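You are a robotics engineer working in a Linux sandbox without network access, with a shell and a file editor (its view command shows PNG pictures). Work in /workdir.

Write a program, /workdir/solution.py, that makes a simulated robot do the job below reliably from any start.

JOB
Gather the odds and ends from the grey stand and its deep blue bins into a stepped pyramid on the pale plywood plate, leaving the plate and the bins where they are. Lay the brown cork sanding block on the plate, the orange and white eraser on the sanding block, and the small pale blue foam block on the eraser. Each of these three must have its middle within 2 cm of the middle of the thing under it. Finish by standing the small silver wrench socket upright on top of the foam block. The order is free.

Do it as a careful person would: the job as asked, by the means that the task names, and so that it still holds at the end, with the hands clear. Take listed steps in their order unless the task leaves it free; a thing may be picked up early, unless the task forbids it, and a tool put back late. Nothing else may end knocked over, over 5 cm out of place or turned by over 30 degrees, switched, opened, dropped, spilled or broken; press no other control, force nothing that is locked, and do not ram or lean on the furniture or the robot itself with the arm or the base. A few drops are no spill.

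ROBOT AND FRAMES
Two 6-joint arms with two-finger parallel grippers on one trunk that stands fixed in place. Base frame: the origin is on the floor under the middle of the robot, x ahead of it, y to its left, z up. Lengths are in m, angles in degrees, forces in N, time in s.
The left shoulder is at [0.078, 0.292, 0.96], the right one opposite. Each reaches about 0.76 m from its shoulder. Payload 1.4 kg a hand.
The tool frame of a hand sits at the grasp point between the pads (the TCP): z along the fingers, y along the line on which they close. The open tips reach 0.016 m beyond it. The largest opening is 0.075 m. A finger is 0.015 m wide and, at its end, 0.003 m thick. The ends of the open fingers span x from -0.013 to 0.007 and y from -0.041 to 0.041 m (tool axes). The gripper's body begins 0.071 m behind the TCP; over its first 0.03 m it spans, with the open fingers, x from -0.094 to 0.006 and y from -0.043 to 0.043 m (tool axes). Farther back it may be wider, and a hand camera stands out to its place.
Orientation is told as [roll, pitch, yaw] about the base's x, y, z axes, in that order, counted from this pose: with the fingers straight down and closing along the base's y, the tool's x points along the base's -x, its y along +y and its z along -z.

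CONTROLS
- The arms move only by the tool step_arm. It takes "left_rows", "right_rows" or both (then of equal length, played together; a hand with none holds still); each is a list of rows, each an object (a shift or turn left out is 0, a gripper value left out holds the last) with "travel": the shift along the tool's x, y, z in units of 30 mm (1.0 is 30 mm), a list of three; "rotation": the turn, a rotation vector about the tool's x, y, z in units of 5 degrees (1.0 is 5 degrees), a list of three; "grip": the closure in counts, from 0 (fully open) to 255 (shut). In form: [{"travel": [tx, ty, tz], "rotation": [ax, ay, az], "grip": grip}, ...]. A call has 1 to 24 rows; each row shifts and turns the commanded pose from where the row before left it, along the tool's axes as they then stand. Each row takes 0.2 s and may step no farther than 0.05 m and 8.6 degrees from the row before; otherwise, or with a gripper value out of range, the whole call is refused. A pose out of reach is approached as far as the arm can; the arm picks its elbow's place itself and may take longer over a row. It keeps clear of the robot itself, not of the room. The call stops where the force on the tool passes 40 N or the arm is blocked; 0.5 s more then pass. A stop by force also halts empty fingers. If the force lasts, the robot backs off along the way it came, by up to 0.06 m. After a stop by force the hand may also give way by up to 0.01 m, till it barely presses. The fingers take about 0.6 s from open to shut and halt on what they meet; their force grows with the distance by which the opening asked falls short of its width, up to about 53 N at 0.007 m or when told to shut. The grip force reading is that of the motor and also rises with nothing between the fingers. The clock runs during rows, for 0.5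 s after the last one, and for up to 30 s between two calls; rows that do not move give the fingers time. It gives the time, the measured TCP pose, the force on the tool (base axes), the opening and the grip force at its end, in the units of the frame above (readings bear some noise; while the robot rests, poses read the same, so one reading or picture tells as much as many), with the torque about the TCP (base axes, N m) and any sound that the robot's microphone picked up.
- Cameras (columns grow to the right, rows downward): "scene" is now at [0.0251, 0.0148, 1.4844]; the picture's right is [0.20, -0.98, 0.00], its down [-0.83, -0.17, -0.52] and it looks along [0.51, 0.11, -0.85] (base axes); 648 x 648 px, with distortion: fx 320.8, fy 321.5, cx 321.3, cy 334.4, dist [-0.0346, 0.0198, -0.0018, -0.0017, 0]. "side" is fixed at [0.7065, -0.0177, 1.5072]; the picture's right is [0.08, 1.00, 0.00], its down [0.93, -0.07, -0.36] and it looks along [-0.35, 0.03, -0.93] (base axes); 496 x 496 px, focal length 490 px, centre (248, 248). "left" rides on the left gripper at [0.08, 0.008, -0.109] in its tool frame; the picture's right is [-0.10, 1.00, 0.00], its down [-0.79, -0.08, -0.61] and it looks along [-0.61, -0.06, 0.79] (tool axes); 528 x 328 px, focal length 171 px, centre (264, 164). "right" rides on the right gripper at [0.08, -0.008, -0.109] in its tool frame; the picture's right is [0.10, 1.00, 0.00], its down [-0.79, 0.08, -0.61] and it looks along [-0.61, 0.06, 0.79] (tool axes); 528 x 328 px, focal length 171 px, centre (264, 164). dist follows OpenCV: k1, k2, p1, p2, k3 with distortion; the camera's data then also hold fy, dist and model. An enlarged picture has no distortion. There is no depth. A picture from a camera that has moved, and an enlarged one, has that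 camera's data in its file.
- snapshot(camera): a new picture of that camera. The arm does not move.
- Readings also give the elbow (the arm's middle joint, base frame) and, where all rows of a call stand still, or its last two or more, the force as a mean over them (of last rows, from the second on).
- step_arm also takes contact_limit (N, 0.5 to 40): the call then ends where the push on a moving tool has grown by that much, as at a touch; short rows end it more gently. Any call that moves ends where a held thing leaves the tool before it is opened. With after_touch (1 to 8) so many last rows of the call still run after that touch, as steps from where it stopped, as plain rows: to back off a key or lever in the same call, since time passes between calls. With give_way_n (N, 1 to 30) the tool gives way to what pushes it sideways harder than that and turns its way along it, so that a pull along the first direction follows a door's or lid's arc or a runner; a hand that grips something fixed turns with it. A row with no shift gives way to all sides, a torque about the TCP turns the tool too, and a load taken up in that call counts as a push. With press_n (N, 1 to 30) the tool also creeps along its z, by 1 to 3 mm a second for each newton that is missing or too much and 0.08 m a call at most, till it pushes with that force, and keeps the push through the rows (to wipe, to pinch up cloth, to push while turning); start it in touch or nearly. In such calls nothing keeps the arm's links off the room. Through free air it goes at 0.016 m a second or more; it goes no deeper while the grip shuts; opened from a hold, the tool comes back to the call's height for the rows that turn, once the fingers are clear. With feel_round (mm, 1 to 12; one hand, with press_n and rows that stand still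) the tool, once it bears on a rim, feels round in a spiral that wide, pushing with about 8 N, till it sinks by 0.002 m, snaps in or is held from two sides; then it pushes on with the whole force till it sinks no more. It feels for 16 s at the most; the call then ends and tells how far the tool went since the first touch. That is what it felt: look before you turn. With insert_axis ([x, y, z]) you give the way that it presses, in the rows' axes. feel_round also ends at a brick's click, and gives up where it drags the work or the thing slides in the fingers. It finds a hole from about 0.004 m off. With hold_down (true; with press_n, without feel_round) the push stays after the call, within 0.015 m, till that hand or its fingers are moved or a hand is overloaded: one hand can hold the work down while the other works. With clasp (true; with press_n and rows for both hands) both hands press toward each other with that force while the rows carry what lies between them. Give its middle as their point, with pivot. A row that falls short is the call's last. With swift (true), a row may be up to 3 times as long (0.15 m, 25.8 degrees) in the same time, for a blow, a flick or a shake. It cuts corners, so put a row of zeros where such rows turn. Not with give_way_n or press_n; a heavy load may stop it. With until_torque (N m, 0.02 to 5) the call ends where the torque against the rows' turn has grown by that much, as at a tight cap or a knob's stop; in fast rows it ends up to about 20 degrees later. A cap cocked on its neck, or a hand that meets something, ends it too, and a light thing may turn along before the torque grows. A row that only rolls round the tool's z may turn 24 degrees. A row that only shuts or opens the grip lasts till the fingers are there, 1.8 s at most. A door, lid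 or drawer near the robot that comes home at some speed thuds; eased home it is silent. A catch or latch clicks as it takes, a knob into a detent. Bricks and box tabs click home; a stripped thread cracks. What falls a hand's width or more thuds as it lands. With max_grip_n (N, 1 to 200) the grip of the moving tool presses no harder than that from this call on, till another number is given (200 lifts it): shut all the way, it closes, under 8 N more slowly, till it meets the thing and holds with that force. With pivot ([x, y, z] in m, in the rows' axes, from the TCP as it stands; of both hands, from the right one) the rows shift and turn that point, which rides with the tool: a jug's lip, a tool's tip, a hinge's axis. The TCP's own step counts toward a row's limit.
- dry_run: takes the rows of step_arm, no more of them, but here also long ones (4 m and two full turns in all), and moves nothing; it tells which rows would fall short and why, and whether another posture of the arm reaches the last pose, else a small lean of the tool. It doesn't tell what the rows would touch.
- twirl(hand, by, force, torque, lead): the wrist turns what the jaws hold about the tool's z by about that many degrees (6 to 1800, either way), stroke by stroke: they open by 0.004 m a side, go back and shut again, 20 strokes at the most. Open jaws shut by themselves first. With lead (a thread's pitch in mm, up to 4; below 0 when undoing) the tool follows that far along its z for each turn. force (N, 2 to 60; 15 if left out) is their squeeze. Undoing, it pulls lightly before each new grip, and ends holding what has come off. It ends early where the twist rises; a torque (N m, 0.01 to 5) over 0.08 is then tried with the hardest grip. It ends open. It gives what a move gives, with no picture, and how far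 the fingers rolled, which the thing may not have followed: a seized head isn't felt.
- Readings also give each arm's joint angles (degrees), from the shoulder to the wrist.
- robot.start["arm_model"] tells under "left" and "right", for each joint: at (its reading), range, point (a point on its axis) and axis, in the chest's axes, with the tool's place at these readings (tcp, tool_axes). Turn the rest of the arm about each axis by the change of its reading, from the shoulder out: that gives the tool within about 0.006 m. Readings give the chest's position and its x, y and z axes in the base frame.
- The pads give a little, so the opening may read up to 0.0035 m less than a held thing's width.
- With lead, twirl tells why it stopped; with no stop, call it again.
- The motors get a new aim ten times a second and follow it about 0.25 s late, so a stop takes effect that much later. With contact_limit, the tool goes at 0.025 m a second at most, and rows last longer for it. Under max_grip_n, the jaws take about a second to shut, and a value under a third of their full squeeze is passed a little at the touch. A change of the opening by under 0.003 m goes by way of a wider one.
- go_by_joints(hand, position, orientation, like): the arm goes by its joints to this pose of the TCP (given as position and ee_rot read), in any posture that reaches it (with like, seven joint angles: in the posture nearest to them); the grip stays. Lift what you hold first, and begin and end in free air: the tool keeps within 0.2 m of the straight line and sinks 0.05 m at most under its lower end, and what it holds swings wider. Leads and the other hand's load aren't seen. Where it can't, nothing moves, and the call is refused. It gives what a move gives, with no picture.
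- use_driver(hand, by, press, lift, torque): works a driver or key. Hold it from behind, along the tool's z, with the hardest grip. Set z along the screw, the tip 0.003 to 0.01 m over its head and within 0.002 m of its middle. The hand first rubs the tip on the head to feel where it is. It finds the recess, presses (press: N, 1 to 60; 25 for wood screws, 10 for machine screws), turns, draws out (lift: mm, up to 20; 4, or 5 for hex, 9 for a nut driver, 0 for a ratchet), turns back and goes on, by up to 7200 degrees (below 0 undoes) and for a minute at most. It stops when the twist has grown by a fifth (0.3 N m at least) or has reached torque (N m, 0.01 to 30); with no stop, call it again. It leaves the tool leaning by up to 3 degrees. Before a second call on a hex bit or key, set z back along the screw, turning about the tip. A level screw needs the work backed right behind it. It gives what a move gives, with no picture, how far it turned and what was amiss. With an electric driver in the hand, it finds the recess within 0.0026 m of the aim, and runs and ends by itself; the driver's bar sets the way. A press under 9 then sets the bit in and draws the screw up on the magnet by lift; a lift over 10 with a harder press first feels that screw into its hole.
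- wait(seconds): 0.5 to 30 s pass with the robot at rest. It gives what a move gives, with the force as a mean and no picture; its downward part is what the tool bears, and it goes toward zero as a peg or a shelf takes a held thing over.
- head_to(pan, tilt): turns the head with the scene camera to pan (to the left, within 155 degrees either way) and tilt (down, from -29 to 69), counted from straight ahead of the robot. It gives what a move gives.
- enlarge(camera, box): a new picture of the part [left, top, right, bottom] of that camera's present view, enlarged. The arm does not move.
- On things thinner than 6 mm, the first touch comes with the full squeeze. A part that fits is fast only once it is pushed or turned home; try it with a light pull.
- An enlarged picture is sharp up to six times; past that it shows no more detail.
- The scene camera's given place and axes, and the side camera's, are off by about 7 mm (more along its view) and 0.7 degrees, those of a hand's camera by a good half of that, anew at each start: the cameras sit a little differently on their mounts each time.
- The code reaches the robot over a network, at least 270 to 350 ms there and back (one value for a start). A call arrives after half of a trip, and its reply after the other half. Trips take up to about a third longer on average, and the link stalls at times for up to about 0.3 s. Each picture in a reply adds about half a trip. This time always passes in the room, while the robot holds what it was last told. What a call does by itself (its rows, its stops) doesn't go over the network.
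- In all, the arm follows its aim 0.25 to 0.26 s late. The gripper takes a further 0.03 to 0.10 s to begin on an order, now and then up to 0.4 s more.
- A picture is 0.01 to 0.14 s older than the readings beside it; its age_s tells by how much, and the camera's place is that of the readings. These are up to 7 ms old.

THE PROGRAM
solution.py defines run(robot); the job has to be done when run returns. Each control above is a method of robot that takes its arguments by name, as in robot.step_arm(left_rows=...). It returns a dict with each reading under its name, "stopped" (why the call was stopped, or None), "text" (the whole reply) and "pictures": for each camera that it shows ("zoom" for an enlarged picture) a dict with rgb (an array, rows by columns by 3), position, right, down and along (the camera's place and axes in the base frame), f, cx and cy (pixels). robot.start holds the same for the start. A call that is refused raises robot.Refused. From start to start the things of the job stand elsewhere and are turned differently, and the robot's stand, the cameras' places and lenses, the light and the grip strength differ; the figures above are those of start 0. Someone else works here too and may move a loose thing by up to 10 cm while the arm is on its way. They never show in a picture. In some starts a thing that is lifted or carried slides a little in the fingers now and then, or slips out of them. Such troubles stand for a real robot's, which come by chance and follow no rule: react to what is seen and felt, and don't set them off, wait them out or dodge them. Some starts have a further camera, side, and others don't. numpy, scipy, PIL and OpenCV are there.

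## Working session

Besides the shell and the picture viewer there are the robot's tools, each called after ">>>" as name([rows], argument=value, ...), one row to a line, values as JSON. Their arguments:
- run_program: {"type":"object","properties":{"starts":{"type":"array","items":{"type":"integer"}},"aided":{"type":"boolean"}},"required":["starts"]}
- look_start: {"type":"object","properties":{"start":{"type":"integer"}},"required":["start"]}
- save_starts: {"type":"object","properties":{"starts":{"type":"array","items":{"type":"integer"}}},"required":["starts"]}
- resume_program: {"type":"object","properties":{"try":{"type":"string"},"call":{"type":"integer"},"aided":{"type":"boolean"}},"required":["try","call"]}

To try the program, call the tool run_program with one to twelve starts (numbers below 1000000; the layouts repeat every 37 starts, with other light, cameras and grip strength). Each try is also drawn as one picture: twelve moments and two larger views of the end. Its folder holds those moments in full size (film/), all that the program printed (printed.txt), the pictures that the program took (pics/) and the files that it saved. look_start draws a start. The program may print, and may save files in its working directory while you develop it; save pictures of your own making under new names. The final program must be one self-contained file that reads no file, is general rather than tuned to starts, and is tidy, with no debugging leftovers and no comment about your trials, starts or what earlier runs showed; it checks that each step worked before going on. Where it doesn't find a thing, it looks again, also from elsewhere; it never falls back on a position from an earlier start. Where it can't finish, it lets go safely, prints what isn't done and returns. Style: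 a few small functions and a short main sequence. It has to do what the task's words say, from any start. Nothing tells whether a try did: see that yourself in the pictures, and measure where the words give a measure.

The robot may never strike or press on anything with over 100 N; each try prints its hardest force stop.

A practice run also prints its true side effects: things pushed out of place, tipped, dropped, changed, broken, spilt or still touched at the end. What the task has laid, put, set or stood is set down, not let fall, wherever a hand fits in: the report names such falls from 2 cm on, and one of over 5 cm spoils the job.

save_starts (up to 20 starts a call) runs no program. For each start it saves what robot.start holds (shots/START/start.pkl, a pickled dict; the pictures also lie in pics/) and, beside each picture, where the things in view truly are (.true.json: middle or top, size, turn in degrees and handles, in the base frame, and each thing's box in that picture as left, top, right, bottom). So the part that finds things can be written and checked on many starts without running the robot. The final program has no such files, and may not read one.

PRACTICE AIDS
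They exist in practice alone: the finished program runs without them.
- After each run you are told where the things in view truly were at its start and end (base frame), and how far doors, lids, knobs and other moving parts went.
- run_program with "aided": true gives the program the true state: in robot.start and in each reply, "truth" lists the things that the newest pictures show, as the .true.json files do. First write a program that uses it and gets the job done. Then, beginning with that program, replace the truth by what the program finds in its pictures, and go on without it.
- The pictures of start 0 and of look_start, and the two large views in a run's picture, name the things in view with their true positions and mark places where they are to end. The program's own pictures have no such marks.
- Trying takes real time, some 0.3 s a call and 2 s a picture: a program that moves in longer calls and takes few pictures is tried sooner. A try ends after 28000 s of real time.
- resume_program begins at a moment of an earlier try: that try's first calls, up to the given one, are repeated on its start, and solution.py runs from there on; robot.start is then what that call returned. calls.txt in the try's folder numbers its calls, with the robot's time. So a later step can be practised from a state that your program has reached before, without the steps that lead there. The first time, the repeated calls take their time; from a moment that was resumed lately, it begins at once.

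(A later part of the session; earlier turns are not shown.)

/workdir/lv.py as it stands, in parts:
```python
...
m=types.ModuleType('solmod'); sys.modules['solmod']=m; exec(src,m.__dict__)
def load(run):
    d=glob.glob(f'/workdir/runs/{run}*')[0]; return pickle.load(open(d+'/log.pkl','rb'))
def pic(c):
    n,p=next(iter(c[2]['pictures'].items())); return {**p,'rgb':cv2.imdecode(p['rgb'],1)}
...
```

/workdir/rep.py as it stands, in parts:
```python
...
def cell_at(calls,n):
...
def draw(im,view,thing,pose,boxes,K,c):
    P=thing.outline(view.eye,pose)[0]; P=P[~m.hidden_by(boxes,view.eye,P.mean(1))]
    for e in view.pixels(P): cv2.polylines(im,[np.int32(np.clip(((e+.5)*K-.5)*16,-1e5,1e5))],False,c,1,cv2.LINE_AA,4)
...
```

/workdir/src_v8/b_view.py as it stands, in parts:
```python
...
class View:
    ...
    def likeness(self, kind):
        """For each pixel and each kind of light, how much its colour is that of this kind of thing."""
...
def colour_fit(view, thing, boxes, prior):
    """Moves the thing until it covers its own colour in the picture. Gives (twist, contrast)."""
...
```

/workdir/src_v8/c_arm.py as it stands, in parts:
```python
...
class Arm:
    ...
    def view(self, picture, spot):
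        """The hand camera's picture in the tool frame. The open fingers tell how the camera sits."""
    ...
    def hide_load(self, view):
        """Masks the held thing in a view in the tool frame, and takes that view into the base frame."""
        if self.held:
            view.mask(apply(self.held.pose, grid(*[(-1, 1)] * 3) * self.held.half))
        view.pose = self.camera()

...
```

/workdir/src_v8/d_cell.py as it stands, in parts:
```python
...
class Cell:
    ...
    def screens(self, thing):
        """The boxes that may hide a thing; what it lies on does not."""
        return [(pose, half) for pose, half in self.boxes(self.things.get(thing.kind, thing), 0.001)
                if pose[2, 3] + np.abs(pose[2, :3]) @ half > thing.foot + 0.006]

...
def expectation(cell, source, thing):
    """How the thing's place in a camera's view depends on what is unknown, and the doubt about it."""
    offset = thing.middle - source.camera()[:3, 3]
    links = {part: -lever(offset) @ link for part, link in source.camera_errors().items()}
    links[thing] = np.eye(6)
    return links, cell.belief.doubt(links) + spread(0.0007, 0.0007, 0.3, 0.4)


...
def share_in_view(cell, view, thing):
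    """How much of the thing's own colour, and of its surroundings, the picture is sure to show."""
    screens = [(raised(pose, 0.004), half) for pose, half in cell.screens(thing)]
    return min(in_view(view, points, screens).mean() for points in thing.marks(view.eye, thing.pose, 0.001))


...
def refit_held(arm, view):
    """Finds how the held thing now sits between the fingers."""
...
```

>>> run_program(starts=[84,85,86,87,88,89,90,91,92,93,94,95])

```text
start 84: the program ran to its end; ended at 216 s after 103 calls; force stops 0; side effects: none; picture: runs/030_start84/film.png
truly, at the start (base frame, m): sanding block middle [0.609, 0.027, 0.615], turned 180.0 degrees; plywood hatch blank middle [0.458, 0.102, 0.606], turned -109.0 degrees; eraser middle [0.437, 0.327, 0.61], turned 180.0 degrees; foam offcut middle [0.607, 0.307, 0.615], turned 180.0 degrees; wrench socket middle [0.5, -0.08, 0.614], turned 92.0 degrees; tubing bin middle [0.437, 0.327, 0.662], turned 180.0 degrees; maroon dust sheet middle [0.347, 0.501, 0.67], its own corners [[0.671, 0.532, 0.372], [0.042, 0.516, 0.382], [0.008, 0.474, 0.484], [0.666, 0.474, 0.492]], 7% lying open; spares bin middle [0.607, 0.327, 0.662], turned 180.0 degrees
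truly, at the end (base frame, m): sanding block middle [0.458, 0.102, 0.627], turned -123.0 degrees; plywood hatch blank middle [0.458, 0.102, 0.606], turned -109.0 degrees; eraser middle [0.457, 0.098, 0.648], turned -123.0 degrees; foam offcut middle [0.457, 0.097, 0.664], turned -123.0 degrees; wrench socket middle [0.46, 0.097, 0.689], turned 139.0 degrees
The stack stands.

start 85: the program ran to its end; ended at 414 s after 150 calls; force stops 0; side effects: eraser tipped; picture: runs/030_start85/film.png
truly, at the start (base frame, m): sanding block middle [0.674, -0.02, 0.615], turned 180.0 degrees; plywood hatch blank middle [0.471, -0.115, 0.606], turned -86.0 degrees; eraser middle [0.437, 0.152, 0.61], turned 180.0 degrees; foam offcut middle [0.607, 0.132, 0.615], turned 180.0 degrees; wrench socket middle [0.394, -0.185, 0.614], turned -35.0 degrees; tubing bin middle [0.437, 0.152, 0.662], turned 180.0 degrees; spares bin middle [0.607, 0.152, 0.662], turned 180.0 degrees; maroon dust sheet middle [0.347, 0.501, 0.67], its own corners [[0.671, 0.532, 0.372], [0.042, 0.516, 0.382], [0.008, 0.474, 0.484], [0.666, 0.474, 0.492]], 7% lying open
truly, at the end (base frame, m): sanding block middle [0.475, -0.114, 0.627], turned -93.0 degrees; plywood hatch blank middle [0.471, -0.115, 0.606], turned -86.0 degrees; eraser middle [0.417, 0.162, 0.635], turned 83.0 degrees; foam offcut middle [0.607, 0.132, 0.615], turned 180.0 degrees; wrench socket middle [0.394, -0.185, 0.614], turned -35.0 degrees
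the eraser is not where it was
the right arm stopped: stopped in row 7 (right hand): the held thing left the tool; the commanded pose is now the measured one
the eraser has slipped out of the fingers
the left arm stopped: stopped in row 8 (left hand): the held thing left the tool; the commanded pose is now the measured one
the eraser has slipped out of the fingers
Not found: eraser
Not stacked: eraser, foam, socket

start 86: the program ran to its end; ended at 219 s after 109 calls; force stops 0; side effects: none; picture: runs/030_start86/film.png
truly, at the start (base frame, m): sanding block middle [0.648, 0.032, 0.615], turned 180.0 degrees; plywood hatch blank middle [0.526, -0.059, 0.606], turned -89.0 degrees; eraser middle [0.387, 0.245, 0.61], turned 180.0 degrees; foam offcut middle [0.557, 0.225, 0.615], turned 180.0 degrees; wrench socket middle [0.33, -0.039, 0.614], turned 6.0 degrees; tubing bin middle [0.387, 0.245, 0.662], turned 180.0 degrees; spares bin middle [0.557, 0.245, 0.662], turned 180.0 degrees; maroon dust sheet middle [0.297, 0.501, 0.67], its own corners [[0.621, 0.532, 0.372], [-0.008, 0.516, 0.382], [-0.042, 0.474, 0.484], [0.616, 0.474, 0.492]], 7% lying open; blue parts bin middle [0.786, 0.25, 0.637], turned -169.0 degrees; spanner middle [0.788, 0.235, 0.608], turned -92.0 degrees
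truly, at the end (base frame, m): sanding block middle [0.527, -0.057, 0.627], turned 92.0 degrees; plywood hatch blank middle [0.526, -0.059, 0.606], turned -89.0 degrees; eraser middle [0.525, -0.058, 0.648], turned -87.0 degrees; foam offcut middle [0.528, -0.059, 0.664], turned -102.0 degrees; wrench socket middle [0.529, -0.06, 0.689], turned 25.0 degrees
The stack stands.

start 87: the program ran to its end; ended at 171 s after 98 calls; force stops 0; side effects: none; picture: runs/030_start87/film.png
truly, at the start (base frame, m): sanding block middle [0.561, -0.043, 0.615], turned 180.0 degrees; plywood hatch blank middle [0.49, 0.05, 0.606], turned -177.0 degrees; eraser middle [0.387, 0.236, 0.61], turned 180.0 degrees; foam offcut middle [0.557, 0.216, 0.615], turned 180.0 degrees; wrench socket middle [0.33, -0.06, 0.614], turned -170.0 degrees; tubing bin middle [0.387, 0.236, 0.662], turned 180.0 degrees; spares bin middle [0.557, 0.236, 0.662], turned 180.0 degrees; maroon dust sheet middle [0.297, 0.501, 0.67], its own corners [[0.621, 0.532, 0.372], [-0.008, 0.516, 0.382], [-0.042, 0.474, 0.484], [0.616, 0.474, 0.492]], 7% lying open
truly, at the end (base frame, m): sanding block middle [0.493, 0.051, 0.627], turned -162.0 degrees; plywood hatch blank middle [0.49, 0.05, 0.606], turned -177.0 degrees; eraser middle [0.493, 0.048, 0.648], turned 78.0 degrees; foam offcut middle [0.494, 0.047, 0.664], turned -102.0 degrees; wrench socket middle [0.496, 0.045, 0.689], turned -143.0 degrees; tubing bin middle [0.387, 0.236, 0.662], turned 180.0 degrees
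The stack stands.

start 88: the program ran to its end; ended at 87 s after 51 calls; force stops 0; side effects: sander is still touched; picture: runs/030_start88/film.png
truly, at the start (base frame, m): sanding block middle [0.672, -0.074, 0.615], turned 180.0 degrees; plywood hatch blank middle [0.383, -0.071, 0.606], turned -5.0 degrees; eraser middle [0.337, 0.266, 0.61], turned 180.0 degrees; foam offcut middle [0.507, 0.246, 0.615], turned 180.0 degrees; wrench socket middle [0.518, -0.1, 0.614], turned -80.0 degrees; tubing bin middle [0.337, 0.266, 0.662], turned 180.0 degrees; spares bin middle [0.507, 0.266, 0.662], turned 180.0 degrees; maroon dust sheet middle [0.247, 0.501, 0.67], its own corners [[0.571, 0.532, 0.372], [-0.058, 0.516, 0.382], [-0.092, 0.474, 0.484], [0.566, 0.474, 0.492]], 7% lying open
truly, at the end (base frame, m): sanding block middle [0.454, -0.129, 0.811], turned 165.0 degrees; plywood hatch blank middle [0.383, -0.071, 0.606], turned -5.0 degrees; eraser middle [0.337, 0.266, 0.61], turned 180.0 degrees; foam offcut middle [0.507, 0.246, 0.615], turned 180.0 degrees; wrench socket middle [0.518, -0.1, 0.614], turned -80.0 degrees; tubing bin middle [0.337, 0.266, 0.662], turned 180.0 degrees; spares bin middle [0.507, 0.266, 0.662], turned 180.0 degrees
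the plate is not where it was
the right arm stopped: out of reach
the right arm stopped: out of reach
the right arm stopped: out of reach
the right arm stopped: out of reach
the right arm stopped: out of reach
the right arm stopped: out of reach
the right arm stopped: out of reach
the right arm stopped: out of reach
the right arm stopped: out of reach
the right arm stopped: out of reach
the right arm stopped: out of reach
the right arm stopped: out of reach
the right arm stopped: out of reach
the right arm stopped: out of reach
the right arm stopped: out of reach
the right arm stopped: out of reach
the right arm stopped: out of reach
the right arm stopped: out of reach
the right arm stopped: out of reach
the left arm stopped: out of reach
the right arm stopped: out of reach
the left arm stopped: out of reach
the right arm stopped: out of reach
the left arm stopped: out of reach
the right arm stopped: out of reach
Not stacked: block, eraser, foam, socket

start 89: the program ran to its end; ended at 228 s after 114 calls; force stops 0; side effects: none; picture: runs/030_start89/film.png
truly, at the start (base frame, m): sanding block middle [0.572, -0.16, 0.615], turned 180.0 degrees; plywood hatch blank middle [0.395, -0.042, 0.606], turned 169.0 degrees; eraser middle [0.355, 0.15, 0.61], turned 180.0 degrees; foam offcut middle [0.525, 0.13, 0.615], turned 180.0 degrees; wrench socket middle [0.4, -0.197, 0.614], turned -118.0 degrees; tubing bin middle [0.355, 0.15, 0.662], turned 180.0 degrees; spares bin middle [0.525, 0.15, 0.662], turned 180.0 degrees; maroon dust sheet middle [0.296, 0.452, 0.67], its own corners [[0.617, 0.487, 0.369], [-0.012, 0.471, 0.392], [-0.037, 0.442, 0.468], [0.619, 0.422, 0.493]], 8% lying open
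truly, at the end (base frame, m): sanding block middle [0.395, -0.043, 0.627], turned -176.0 degrees; plywood hatch blank middle [0.395, -0.042, 0.606], turned 169.0 degrees; eraser middle [0.394, -0.044, 0.648], turned -177.0 degrees; foam offcut middle [0.394, -0.045, 0.664], turned -55.0 degrees; wrench socket middle [0.393, -0.044, 0.689], turned -127.0 degrees
the foam has been moved
The stack stands.

start 90: the program ran to its end; ended at 309 s after 130 calls; force stops 0; side effects: none; picture: runs/030_start90/film.png
truly, at the start (base frame, m): sanding block middle [0.563, 0.036, 0.615], turned 180.0 degrees; plywood hatch blank middle [0.309, 0.064, 0.606], turned 32.0 degrees; eraser middle [0.337, 0.275, 0.61], turned 180.0 degrees; foam offcut middle [0.507, 0.255, 0.615], turned 180.0 degrees; wrench socket middle [0.416, -0.045, 0.614], turned 86.0 degrees; tubing bin middle [0.337, 0.275, 0.662], turned 180.0 degrees; spares bin middle [0.507, 0.275, 0.662], turned 180.0 degrees; maroon dust sheet middle [0.247, 0.501, 0.67], its own corners [[0.571, 0.532, 0.372], [-0.058, 0.516, 0.382], [-0.092, 0.474, 0.484], [0.566, 0.474, 0.492]], 7% lying open
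truly, at the end (base frame, m): sanding block middle [0.307, 0.064, 0.627], turned -133.0 degrees; plywood hatch blank middle [0.309, 0.064, 0.606], turned 32.0 degrees; eraser middle [0.308, 0.063, 0.648], turned 63.0 degrees; foam offcut middle [0.31, 0.062, 0.664], turned -132.0 degrees; wrench socket middle [0.311, 0.063, 0.689], turned 80.0 degrees; tubing bin middle [0.337, 0.275, 0.662], turned 180.0 degrees
the left arm stopped: stopped in row 8 (left hand): the held thing left the tool; the commanded pose is now the measured one
the eraser has slipped out of the fingers
the eraser has been moved
The stack stands.

start 91: the program ran to its end; ended at 887 s after 115 calls; force stops 0; side effects: none; picture: runs/030_start91/film.png
truly, at the start (base frame, m): sanding block middle [0.698, 0.001, 0.615], turned 180.0 degrees; plywood hatch blank middle [0.509, -0.016, 0.606], turned -82.0 degrees; eraser middle [0.4, 0.2, 0.61], turned 180.0 degrees; foam offcut middle [0.57, 0.18, 0.615], turned 180.0 degrees; wrench socket middle [0.607, -0.099, 0.614], turned -103.0 degrees; tubing bin middle [0.4, 0.2, 0.662], turned 180.0 degrees; spares bin middle [0.57, 0.2, 0.662], turned 180.0 degrees; maroon dust sheet middle [0.347, 0.501, 0.67], its own corners [[0.671, 0.532, 0.372], [0.042, 0.516, 0.382], [0.008, 0.474, 0.484], [0.666, 0.474, 0.492]], 7% lying open
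truly, at the end (base frame, m): sanding block middle [0.693, 0.007, 0.615], turned -175.0 degrees; plywood hatch blank middle [0.509, -0.016, 0.606], turned -82.0 degrees; eraser middle [0.4, 0.2, 0.61], turned 180.0 degrees; foam offcut middle [0.57, 0.18, 0.615], turned 180.0 degrees; wrench socket middle [0.607, -0.099, 0.614], turned -103.0 degrees
the block has been moved
the block has been moved
the block has been moved
the block has been moved
the block has been moved
the block has been moved
the block has been moved
the block has been moved
the block has been moved
the block has been moved
the block has been moved
the block has been moved
the block has been moved
the block has been moved
the block has been moved
the block has been moved
the block has been moved
the right arm stopped: stopped in row 9 (right hand): the held thing left the tool; the commanded pose is now the measured one
the block has slipped out of the fingers
the left arm cannot reach there
Not stacked: block, eraser, foam, socket

start 92: the program ran to its end; ended at 209 s after 106 calls; force stops 0; side effects: none; picture: runs/030_start92/film.png
truly, at the start (base frame, m): sanding block middle [0.672, -0.076, 0.615], turned 180.0 degrees; plywood hatch blank middle [0.311, -0.061, 0.606], turned -42.0 degrees; eraser middle [0.337, 0.169, 0.61], turned 180.0 degrees; foam offcut middle [0.507, 0.149, 0.615], turned 180.0 degrees; wrench socket middle [0.506, -0.124, 0.614], turned 9.0 degrees; tubing bin middle [0.337, 0.169, 0.662], turned 180.0 degrees; spares bin middle [0.507, 0.169, 0.662], turned 180.0 degrees; maroon dust sheet middle [0.247, 0.501, 0.67], its own corners [[0.571, 0.532, 0.372], [-0.058, 0.516, 0.382], [-0.092, 0.474, 0.484], [0.566, 0.474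, 0.492]], 7% lying open; blue parts bin middle [0.736, 0.174, 0.637], turned -169.0 degrees; spanner middle [0.738, 0.159, 0.608], turned -92.0 degrees
truly, at the end (base frame, m): sanding block middle [0.309, -0.06, 0.627], turned -56.0 degrees; plywood hatch blank middle [0.311, -0.061, 0.606], turned -42.0 degrees; eraser middle [0.307, -0.061, 0.648], turned 121.0 degrees; foam offcut middle [0.309, -0.063, 0.664], turned 120.0 degrees; wrench socket middle [0.31, -0.062, 0.689], turned 9.0 degrees
The stack stands.

start 93: the program ran to its end; ended at 220 s after 110 calls; force stops 0; side effects: none; picture: runs/030_start93/film.png
truly, at the start (base frame, m): sanding block middle [0.687, -0.048, 0.615], turned 180.0 degrees; plywood hatch blank middle [0.504, -0.012, 0.606], turned -136.0 degrees; eraser middle [0.387, 0.284, 0.61], turned 180.0 degrees; foam offcut middle [0.557, 0.264, 0.615], turned 180.0 degrees; wrench socket middle [0.427, -0.126, 0.614], turned 167.0 degrees; tubing bin middle [0.387, 0.284, 0.662], turned 180.0 degrees; spares bin middle [0.557, 0.284, 0.662], turned 180.0 degrees; maroon dust sheet middle [0.297, 0.501, 0.67], its own corners [[0.621, 0.532, 0.372], [-0.008, 0.516, 0.382], [-0.042, 0.474, 0.484], [0.616, 0.474, 0.492]], 7% lying open
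truly, at the end (base frame, m): sanding block middle [0.501, -0.012, 0.627], turned -136.0 degrees; plywood hatch blank middle [0.504, -0.012, 0.606], turned -136.0 degrees; eraser middle [0.506, -0.015, 0.648], turned -165.0 degrees; foam offcut middle [0.508, -0.017, 0.664], turned -165.0 degrees; wrench socket middle [0.51, -0.014, 0.689], turned -47.0 degrees
The stack stands.

start 94: the program ran to its end; ended at 207 s after 100 calls; force stops 0; side effects: none; picture: runs/030_start94/film.png
truly, at the start (base frame, m): sanding block middle [0.702, 0.077, 0.615], turned 180.0 degrees; plywood hatch blank middle [0.409, -0.107, 0.606], turned 103.0 degrees; eraser middle [0.337, 0.247, 0.61], turned 180.0 degrees; foam offcut middle [0.507, 0.227, 0.615], turned 180.0 degrees; wrench socket middle [0.52, -0.131, 0.614], turned 25.0 degrees; tubing bin middle [0.337, 0.247, 0.662], turned 180.0 degrees; spares bin middle [0.507, 0.247, 0.662], turned 180.0 degrees; maroon dust sheet middle [0.247, 0.501, 0.67], its own corners [[0.571, 0.532, 0.372], [-0.058, 0.516, 0.382], [-0.092, 0.474, 0.484], [0.566, 0.474, 0.492]], 7% lying open; blue parts bin middle [0.736, 0.252, 0.637], turned -169.0 degrees; spanner middle [0.738, 0.237, 0.608], turned -92.0 degrees
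truly, at the end (base frame, m): sanding block middle [0.411, -0.107, 0.627], turned 106.0 degrees; plywood hatch blank middle [0.409, -0.107, 0.606], turned 103.0 degrees; eraser middle [0.413, -0.107, 0.648], turned 106.0 degrees; foam offcut middle [0.414, -0.107, 0.664], turned -72.0 degrees; wrench socket middle [0.413, -0.109, 0.689], turned 30.0 degrees; tubing bin middle [0.337, 0.247, 0.662], turned 180.0 degrees
The stack stands.

start 95: the program ran to its end; ended at 200 s after 108 calls; force stops 0; side effects: none; picture: runs/030_start95/film.png
truly, at the start (base frame, m): sanding block middle [0.612, -0.142, 0.615], turned 180.0 degrees; plywood hatch blank middle [0.408, -0.049, 0.606], turned 170.0 degrees; eraser middle [0.387, 0.158, 0.61], turned 180.0 degrees; foam offcut middle [0.557, 0.138, 0.615], turned 180.0 degrees; wrench socket middle [0.381, -0.189, 0.614], turned 27.0 degrees; tubing bin middle [0.387, 0.158, 0.662], turned 180.0 degrees; spares bin middle [0.557, 0.158, 0.662], turned 180.0 degrees; maroon dust sheet middle [0.297, 0.501, 0.67], its own corners [[0.621, 0.532, 0.372], [-0.008, 0.516, 0.382], [-0.042, 0.474, 0.484], [0.616, 0.474, 0.492]], 7% lying open; blue parts bin middle [0.786, 0.163, 0.637], turned -169.0 degrees; spanner middle [0.788, 0.148, 0.608], turned -92.0 degrees
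truly, at the end (base frame, m): sanding block middle [0.406, -0.049, 0.627], turned 171.0 degrees; plywood hatch blank middle [0.408, -0.049, 0.606], turned 170.0 degrees; eraser middle [0.406, -0.05, 0.648], turned 172.0 degrees; foam offcut middle [0.404, -0.05, 0.664], turned 171.0 degrees; wrench socket middle [0.405, -0.051, 0.689], turned 23.0 degrees
The stack stands.
```

```bash
cd /workdir; head -60 runs/030_start88/trace.txt | cut -c1-220; echo; head -50 runs/030_start91/trace.txt | cut -c1-220
```

```text
[  1   2.5]     move l 197 miss [-1.4  0.8  2.2]
[  2   5.5]     move r 282 miss [-4.9 -2.   0.3]
[  3   5.5]   head True bin:0.65/0.58/8 [358.3 260.1 662.5] 
[  3   5.5]   head True bin:0.86/0.65/2 [524.7 254.5 662.5] 
[  3   5.5]   head True pla:0.95/0.65/8 [388.9 -79.  606.1] 
[  3   5.5]   head True blo:0.99/0.69/0 [680.7 -86.1 615. ] 
[  4   5.5]   head True era:0.86/0.72/0 [347.6 260.1 610. ] 
[  5   5.5]   head True foa:0.86/0.68/0 [518.8 237.7 615. ] 
[  6   5.5]   head True soc:0.94/0.51/1 [ 525.2 -111.1  614. ] 
[  6   5.5]   head True sta:0.64/0.69/0 [543.4 108.7 600. ] 
[  6   5.5] PICK block right 1.7 y-1 p44 r0 to plate
[  7  21.4]     move r 551 miss [-1.5  1.5 -1.6]
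[  8  21.4]   look r z0.682 jump [-7.8 24.2 12.7]  blo:0.93/0.66/17 blo:0.93/0.66/12 blo:0.93/0.66/17 blo:0.93/0.66/17
[  9  24.5]     move r 27 miss [ -6.2  -3.3 -11.8]
[ 10  24.5]   look r z0.672 jump [2.1 0.2 3.2]  blo:0.99/0.66/10 blo:0.99/0.63/1 blo:0.99/0.66/10 blo:0.99/0.66/10
[ 11  27.5]     move r 18 miss [-0.3 -0.3 -0.4]
[ 12  27.5]   look r z0.683 jump [ 0.6 -0.7  0.3]  blo:0.99/0.63/3 blo:0.99/0.66/0 blo:0.99/0.63/3 blo:0.99/0.63/3
[ 12  27.5]  plan 1.6 w75 y-0 p44 r3 [-17.8  -0.1   8.8]
[ 13  30.0]     move r 28 miss [1.2 0.8 1.7]
[ 14  30.0]   look r z0.657 jump [-0.4 -1.3 -0.9]  blo:0.93/0.61/2 blo:0.94/0.61/0 blo:0.93/0.61/2 blo:0.93/0.61/2
[ 15  31.9]     move r 4 miss [3.  0.3 1.7]
[ 16  33.4]     move r 3 miss [-0.7  0.2 -1.2]
[ 17  35.8]     move r 30 miss [2.4 1.8 4. ]
[ 18  35.8]   look r z0.628 jump [-1.2 -0.6 -0.1]  blo:0.74/0.57/1 blo:0.74/0.61/0 blo:0.74/0.57/1 blo:0.95/0.61/4 blo:0.76/0.61/0 blo:0.73/0.41/14 blo:0.77/0.49/5 blo:0.54/0.22/4 blo:0.58/0.33/7 blo:0.51/0.40/3 blo:0.49
[ 19  38.9]     move r 6 miss [-1.3 -0.1 -2. ]
[ 20  40.4]     grip 0.0000 -> 0.0615 
[ 21  42.2]     move r 30 miss [-2.1 -0.7 -3.9]
[ 21  42.2] PLACE block
[ 22  46.1]     move r 289 miss [1.1 4.2 0.8]
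[ 23  46.1]   look r z0.680 jump [-2.6  8.7  0.8] held [-0.  -0.9] 0.3 blo:0.66/0.69/5 blo:0.67/0.69/5 blo:0.62/0.39/2 blo:0.65/0.48/10 blo:0.58/0.40/6 blo:0.67/0.69/1 pla:0.00/0.00/0 bin:0.87/0.63/11
[ 23  46.1] TROUBLE the plate is not where it was
[ 23  46.1] INSPECT [374.5 -75.  606.1] ['plate']
[ 24  51.7]     move r 461 miss [-1.8 -0.3  2.1]
[ 25  56.1]     move l 458 miss [-2.4  1.4  0.1]
[ 26  56.1]   look l z0.792 jump [ 1.5  1.2 -0.1]  soc:0.33/0.29/2 bin:0.88/0.73/2
[ 26  56.1]   locate plate True pla:1.00/0.66/3 [375.5 -75.2 606. ] yaw-5
[ 26  56.1] PLACE block
[ 27  60.9]     move r 468 miss [ 68.8 -58.4 144.8]
[ 27  60.9] TROUBLE the right arm stopped: out of reach
[ 27  60.9] PLACE block
[ 28  62.0]     move r 162 miss [ 62.2 -36.  145. ]
[ 28  62.0] TROUBLE the right arm stopped: out of reach
[ 28  62.0] PLACE block
[ 29  63.2]     move r 171 miss [ 62.6 -65.8 144.9]
[ 29  63.2] TROUBLE the right arm stopped: out of reach
[ 29  63.2] PLACE block
[ 30  64.2]     move r 155 miss [ 43.4 -33.9 144.9]
[ 30  64.2] TROUBLE the right arm stopped: out of reach
[ 30  64.2] PLACE block
[ 31  65.3]     move r 158 miss [ 52.9 -32.5 144.8]
[ 31  65.3] TROUBLE the right arm stopped: out of reach
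[ 31  65.3] PLACE block
[ 32  66.4]     move r 166 miss [ 67.9 -43.6 144.7]
[ 32  66.4] TROUBLE the right arm stopped: out of reach
[ 32  66.4] PLACE block
[ 33  67.5]     move r 169 miss [ 69.3 -53.2 144.6]
[ 33  67.5] TROUBLE the right arm stopped: out of reach
[ 33  67.5] PLACE block
[ 34  68.6]     move r 171 miss [ 62.2 -65.6 144.8]
[ 34  68.6] TROUBLE the right arm stopped: out of reach

[  1   2.5]     move l 180 miss [0.8 1.1 4.5]
[  2   5.4]     move r 238 miss [-1.3 -2.2  4.2]
[  3   5.4]   head True bin:0.70/0.68/7 [414.8 179.4 662.5] 
[  3   5.4]   head True bin:0.87/0.68/1 [586.3 175.8 662.5] 
[  3   5.4]   head True pla:0.97/0.70/4 [519.5 -38.9 606. ] 
[  3   5.4]   head True blo:0.98/0.73/0 [710.2 -22.  615. ] 
[  4   5.4]   head True era:0.99/0.66/0 [411.3 178.7 610. ] 
[  5   5.4]   head True foa:1.00/0.68/0 [581.9 157.7 615. ] 
[  6   5.4]   head True soc:0.70/0.51/0 [ 621.1 -123.1  614. ] 
[  6   5.4]   head True sta:0.64/0.71/1 [644.7  96.6 600. ] 
[  6   5.4] PICK block right 5.7 y8 p52 r3 to plate
[  7  26.9]     move r 556 miss [-5.1 -0.9 -6.5]
[  8  26.9]   look r z0.721 jump [0. 0. 0.]  blo:1.00/0.69/16 blo:0.99/0.70/12 blo:1.00/0.69/16
[  8  26.9] TROUBLE the block has been moved
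[  8  26.9] INSPECT [709.9 -21.5 615. ] ['block']
[  9  33.3]     move r 552 miss [3.3 4.2 3.8]
[ 10  33.3]   head True blo:0.98/0.73/0 [710.3 -21.5 615. ] 
[ 10  33.3] PICK block right 8.0 y-1 p49 r12 to plate
[ 11  69.1]     move r 553 miss [ 1.7 -1.1 -0.6]
[ 12  69.1]   look r z0.723 jump [0. 0. 0.]  blo:0.99/0.67/15 blo:0.97/0.67/11 blo:0.99/0.67/15
[ 12  69.1] TROUBLE the block has been moved
[ 12  69.1] INSPECT [710.3 -21.5 615. ] ['block']
[ 13  75.5]     move r 555 miss [-3.6 -3.2 -1.9]
[ 14  75.5]   head True blo:0.99/0.73/0 [710.6 -21.4 615. ] 
[ 14  75.5] PICK block right 9.8 y15 p52 r-0 to plate
[ 15 111.4]     move r 560 miss [-3.1  1.6 -4. ]
[ 16 111.4]   look r z0.713 jump [0. 0. 0.]  blo:0.95/0.69/18 blo:0.99/0.69/13 blo:0.95/0.69/18
[ 16 111.4] TROUBLE the block has been moved
[ 16 111.4] INSPECT [710.6 -21.4 615. ] ['block']
[ 17 117.8]     move r 560 miss [-0.8 -0.1  5.1]
[ 18 117.8]   head True blo:0.98/0.73/0 [711.  -21.4 615. ] 
[ 18 117.8] PICK block right 11.4 y-4 p49 r15 to plate
[ 19 153.5]     move r 558 miss [-0.2 -0.8  0.6]
[ 20 153.5]   look r z0.725 jump [0. 0. 0.]  blo:1.00/0.64/17 blo:1.00/0.61/13 blo:1.00/0.64/17
[ 20 153.5] TROUBLE the block has been moved
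[ 20 153.5] INSPECT [711.  -21.4 615. ] ['block']
[ 21 159.9]     move r 553 miss [ 0.1  1.4 -1.8]
[ 22 159.9]   head True blo:0.99/0.73/0 [711.1 -21.2 615. ] 
[ 22 159.9] PICK block right 12.8 y16 p52 r-3 to plate
[ 23 195.6]     move r 553 miss [1.5 1.4 0.5]
[ 24 195.6]   look r z0.723 jump [0. 0. 0.]  blo:0.98/0.69/18 blo:0.99/0.69/13 blo:0.98/0.69/18
[ 24 195.6] TROUBLE the block has been moved
[ 24 195.6] INSPECT [711.1 -21.2 615. ] ['block']
[ 25 201.8]     move r 556 miss [ 0.2  0.1 -1. ]
[ 26 201.8]   head True blo:0.99/0.73/0 [711.3 -21.2 615. ] 
[ 26 201.8] PICK block right 14.3 y-9 p49 r15 to plate
[ 27 237.6]     move r 554 miss [-0.9  0.8 -2.2]
[ 28 237.6]   look r z0.722 jump [0. 0. 0.]  blo:1.00/0.70/19 blo:1.00/0.70/14 blo:1.00/0.70/19
[ 28 237.6] TROUBLE the block has been moved
[ 28 237.6] INSPECT [711.3 -21.2 615. ] ['block']
```

```bash
cd /workdir && python - <<'E'
from lv import *
calls,_=load('030_start88')
np.set_printoptions(precision=2,suppress=True,linewidth=200)
for n in (24,27,28,29,46,47):
    c=calls[n]; print(n,c[0],{k:len(v) if isinstance(v,list) else v for k,v in c[1].items()}); print(c[2]['text'][:1100]); print()
E
tail -22 runs/030_start88/trace.txt | cut -c1-200
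```

```text
24 step_arm {'right_rows': 19}
t: 51.7
left_position: [0.3392, 0.3009, 1.0842]
left_ee_rot: [-0.5, -41.0, 0.4]
left_contact_force: [-0.5, -0.1, -0.5]
left_wrist_torque: [-0.03, -0.03, 0.05]
left_grip_width: 0.0752
left_finger_force: 0.0
left_joint angles: [-0.5, -22.4, 0.0, 105.2, 56.3, 89.5, 0.0]
left_elbow: [-0.0198, 0.3033, 1.2034]
right_position: [0.3489, -0.2924, 1.0949]
right_ee_rot: [-3.8, -45.2, 8.2]
right_contact_force: [0.7, 1.3, -1.6]
right_wrist_torque: [-0.01, -0.03, 0.01]
right_grip_width: 0.0615
right_finger_force: 53.9
right_joint angles: [1.7, -23.5, 0.0, 105.6, 52.6, 89.2, -4.6]
right_elbow: [-0.0245, -0.3027, 1.2008]
right joints allow a turn about the tool's z of: [130.0, -120.0]
chest position: [0.0001, 0.0001, 0.96]
chest axes: [[1.0, 0.0, 0.0], [0.0, 1.0, 0.0], [0.0, 0.0, 1.0]]
head pan, tilt: [9.7, 59.3]

27 step_arm {'right_rows': 19}
t: 60.9
left_position: [0.4029, -0.0433, 0.789]
left_ee_rot: [1.0, 14.3, 45.5]
left_contact_force: [-5.8, 4.4, 0.9]
left_wrist_torque: [-0.03, -0.04, 0.02]
left_grip_width: 0.0751
left_finger_force: 0.1
left_joint angles: [35.3, 63.2, 0.0, 55.8, 64.4, 76.0, 80.2]
left_elbow: [0.2667, 0.1508, 1.0786]
right_position: [0.4329, -0.1105, 0.8309]
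right_ee_rot: [0.2, -39.7, -10.6]
right_contact_force: [0.0, -0.9, 2.8]
right_wrist_torque: [0.02, 0.1, 0.08]
right_grip_width: 0.0615
right_finger_force: 53.4
right_joint angles: [33.9, 23.2, 0.0, 117.6, 8.5, 116.4, 37.0]
right_elbow: [0.1643, -0.2285, 1.2048]
right hand out of reach, approached as far as the arm can: row 13 (row 13: the arm would meet the other arm; short by 0.025 m and 1.0 degrees)
right joints allow a turn about the tool's z of: [80.0, 0.0]
chest position: [0.0001, 0.0001, 0.96]
chest axes: [[1.0, 0.0, 0.0], [0.0, 1.0, 0.0], [0.0, 0.0, 1.0]]
head pan, tilt: [9.7, 59.3]

28 step_arm {'right_rows': 12}
t: 62.0
left_position: [0.4029, -0.0433, 0.789]
left_ee_rot: [1.0, 14.3, 45.5]
left_contact_force: [-6.1, 4.3, 0.3]
left_wrist_torque: [-0.05, -0.05, 0.02]
left_grip_width: 0.0751
left_finger_force: 0.1
left_joint angles: [35.3, 63.2, 0.0, 55.8, 64.4, 76.0, 80.2]
left_elbow: [0.2667, 0.1508, 1.0786]
right_position: [0.4328, -0.1105, 0.8308]
right_ee_rot: [0.1, -39.7, -10.6]
right_contact_force: [0.0, -1.0, 2.1]
right_wrist_torque: [0.04, 0.1, 0.04]
right_grip_width: 0.0615
right_finger_force: 53.6
right_joint angles: [33.9, 23.2, 0.0, 117.6, 8.4, 116.4, 37.0]
right_elbow: [0.1643, -0.2285, 1.2048]
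right hand out of reach, approached as far as the arm can: row 1 (row 1: the arm would meet the other arm; short by 0.022 m and 5.0 degrees)
right joints allow a turn about the tool's z of: [80.0, 0.0]
chest position: [0.0001, 0.0001, 0.96]
chest axes: [[1.0, 0.0, 0.0], [0.0, 1.0, 0.0], [0.0, 0.0, 1.0]]
head pan, tilt: [9.7, 59.3]

29 step_arm {'right_rows': 8}
t: 63.2
left_position: [0.4029, -0.0433, 0.789]
left_ee_rot: [1.0, 14.3, 45.5]
left_contact_force: [-5.0, 4.1, 1.0]
left_wrist_torque: [-0.03, -0.04, 0.05]
left_grip_width: 0.0751
left_finger_force: 0.0
left_joint angles: [35.3, 63.2, 0.0, 55.8, 64.4, 76.0, 80.2]
left_elbow: [0.2667, 0.1508, 1.0786]
right_position: [0.4327, -0.1105, 0.8307]
right_ee_rot: [0.1, -39.7, -10.5]
right_contact_force: [1.1, -2.1, 2.4]
right_wrist_torque: [0.01, 0.11, 0.01]
right_grip_width: 0.0615
right_finger_force: 53.5
right_joint angles: [33.9, 23.3, 0.0, 117.6, 8.4, 116.4, 37.0]
right_elbow: [0.1643, -0.2285, 1.2048]
right hand out of reach, approached as far as the arm can: row 1 (row 1: the arm would meet the other arm; short by 0.022 m and 4.0 degrees)
right joints allow a turn about the tool's z of: [80.0, 0.0]
chest position: [0.0001, 0.0001, 0.96]
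chest axes: [[1.0, 0.0, 0.0], [0.0, 1.0, 0.0], [0.0, 0.0, 1.0]]
head pan, tilt: [9.7, 59.3]

46 step_arm {'left_rows': 18}
t: 81.8
left_position: [0.4032, -0.0431, 0.7869]
left_ee_rot: [0.8, 14.3, 45.3]
left_contact_force: [4.3, -3.1, -0.4]
left_wrist_torque: [0.04, -0.02, -0.01]
left_grip_width: 0.0752
left_finger_force: 0.1
left_joint angles: [35.3, 63.3, 0.0, 56.1, 63.9, 76.0, 80.0]
left_elbow: [0.2667, 0.1508, 1.0786]
left hand out of reach, approached as far as the arm can: row 1 (row 1: the arm would meet the other arm; short by 0.023 m and 3.0 degrees)
right_position: [0.4315, -0.1102, 0.8294]
right_ee_rot: [0.0, -39.6, -10.4]
right_contact_force: [-0.8, -2.4, 3.2]
right_wrist_torque: [-0.13, 0.05, -0.02]
right_grip_width: 0.0614
right_finger_force: 53.3
right_joint angles: [34.0, 23.4, 0.0, 117.7, 8.4, 116.5, 37.0]
right_elbow: [0.1623, -0.2293, 1.2017]
left joints allow a turn about the tool's z of: [30.0, 0.0]
chest position: [0.0001, 0.0001, 0.96]
chest axes: [[1.0, 0.0, 0.0], [0.0, 1.0, 0.0], [0.0, 0.0, 1.0]]
head pan, tilt: [9.7, 59.3]

47 step_arm {'right_rows': 9}
t: 82.9
left_position: [0.4032, -0.0431, 0.7868]
left_ee_rot: [0.9, 14.3, 45.3]
left_contact_force: [4.0, -2.2, -0.8]
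left_wrist_torque: [0.1, -0.01, 0.0]
left_grip_width: 0.0752
left_finger_force: 0.1
left_joint angles: [35.2, 63.3, 0.0, 56.1, 63.9, 76.0, 80.0]
left_elbow: [0.2667, 0.1508, 1.0786]
right_position: [0.4315, -0.1102, 0.8294]
right_ee_rot: [-0.1, -39.6, -10.4]
right_contact_force: [0.1, -2.0, 3.3]
right_wrist_torque: [-0.08, 0.07, 0.02]
right_grip_width: 0.0614
right_finger_force: 53.4
right_joint angles: [34.0, 23.4, 0.0, 117.7, 8.4, 116.5, 37.0]
right_elbow: [0.1623, -0.2293, 1.2017]
right hand out of reach, approached as far as the arm can: row 1 (row 1: the arm would meet the other arm; short by 0.025 m and 1.0 degrees)
right joints allow a turn about the tool's z of: [80.0, 0.0]
chest position: [0.0001, 0.0001, 0.96]
chest axes: [[1.0, 0.0, 0.0], [0.0, 1.0, 0.0], [0.0, 0.0, 1.0]]
head pan, tilt: [9.7, 59.3]

[ 43  78.5] PLACE block
[ 44  79.7]     move r 165 miss [ 67.  -43.3 143.9]
[ 44  79.7] TROUBLE the right arm stopped: out of reach
[ 44  79.7] PLACE block
[ 45  80.8]     move r 170 miss [ 61.5 -65.5 143.8]
[ 45  80.8] TROUBLE the right arm stopped: out of reach
[ 46  81.8]     move l 458 miss [  60.1 -343.8 -298.3]
[ 46  81.8] TROUBLE the left arm stopped: out of reach
[ 46  81.8] PLACE block
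[ 47  82.9]     move r 214 miss [ -92.9 -114.2  155.7]
[ 47  82.9] TROUBLE the right arm stopped: out of reach
[ 48  84.0]     move l 459 miss [  60.1 -343.8 -298.2]
[ 48  84.0] TROUBLE the left arm stopped: out of reach
[ 48  84.0] PLACE block
[ 49  85.1]     move r 208 miss [-94.6 -99.9 155.6]
[ 49  85.1] TROUBLE the right arm stopped: out of reach
[ 50  86.2]     move l 459 miss [  60.  -343.8 -298.2]
[ 50  86.2] TROUBLE the left arm stopped: out of reach
[ 50  86.2] PLACE block
[ 51  87.2]     move r 209 miss [-105.6  -90.9  155.5]
[ 51  87.2] TROUBLE the right arm stopped: out of reach
[ 51  87.2] END
```

View /workdir/runs/030_start88/film.png

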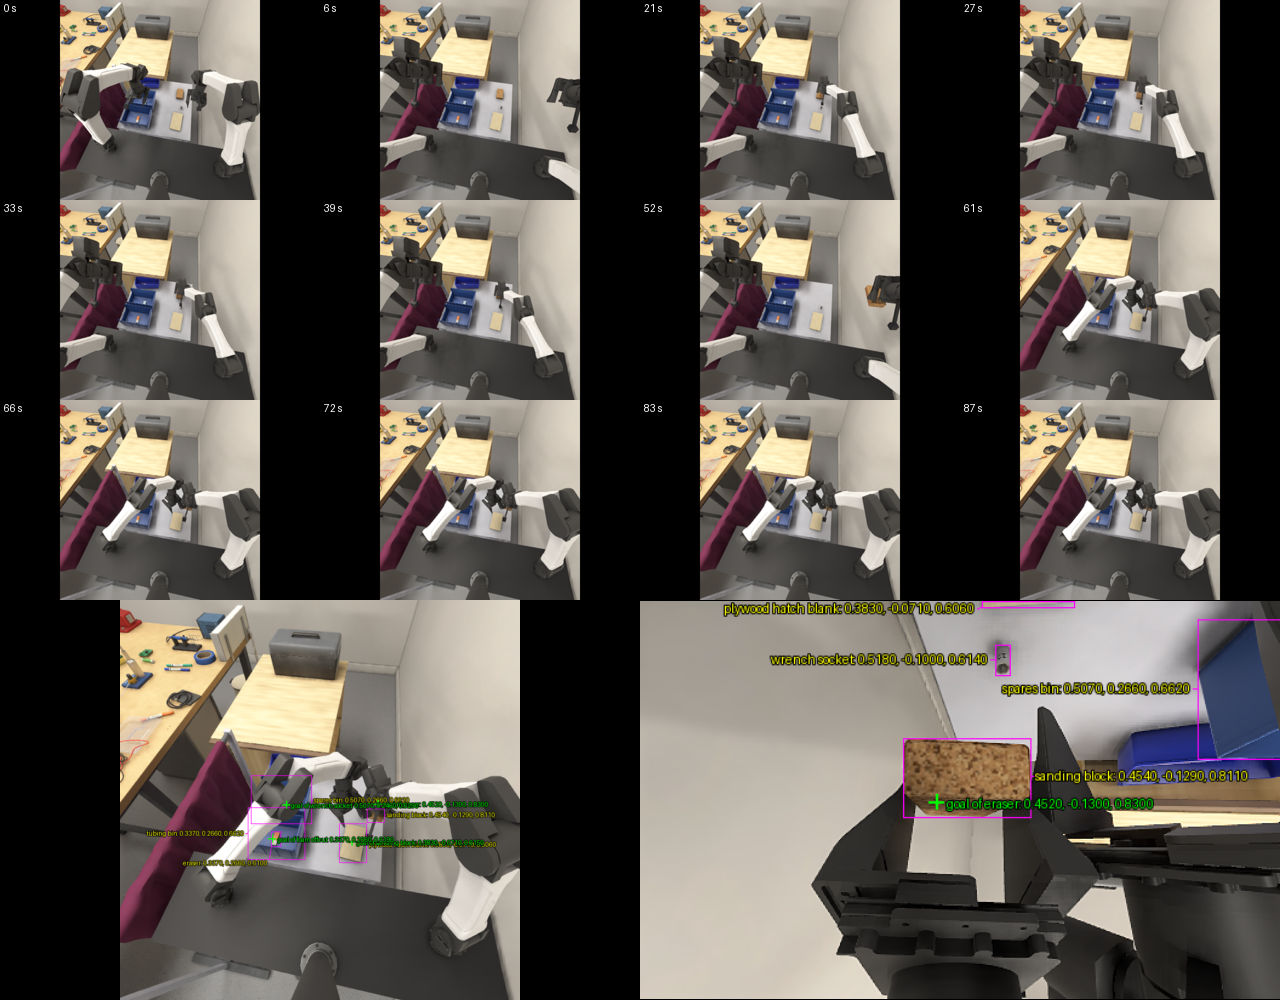

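```bash
cd /workdir && cat > t70.py <<'E'
import sys
from rep import *
calls,fits=load(sys.argv[1]); n=int(sys.argv[2]); cell,arm=cell_at(calls,n); t=cell.things[sys.argv[3]]
v=arm.view(pic(calls[n]),cell.things['plate'].middle)
if arm.held: m.refit_held(arm,v)
arm.hide_load(v); K=2
im=cv2.resize(v.rgb[...,::-1].astype(np.uint8),None,fx=K,fy=K); draw(im,v,t,t.pose,[],K,(0,255,255))
L=v.likeness(t.colour).max(2); L=cv2.resize(cv2.cvtColor(np.uint8(np.nan_to_num(L,nan=.5).clip(0,1)*255),cv2.COLOR_GRAY2BGR),None,fx=K,fy=K)
pr=m.expectation(cell,arm,t)[1]; print('white',arm.white,'share',m.share_in_view(cell,v,t),'sd',np.sqrt(np.diag(pr))[:3]*1000,m.colour_fit(v,t,cell.screens(t),pr))
cv2.imwrite('/tmp/lv.png',np.vstack([im,L]))
E
python t70.py 030_start88 23 plate
```

```text
white None share 0.3333333333333333 sd [4.36839413 5.56759829 3.18383348] (array([ 1.20683470e-03, -1.98305107e-03,  1.25797586e-03, -9.78101705e-05,
       -4.55542376e-03, -4.55300350e-03]), np.float64(-0.015420086872883335))
```

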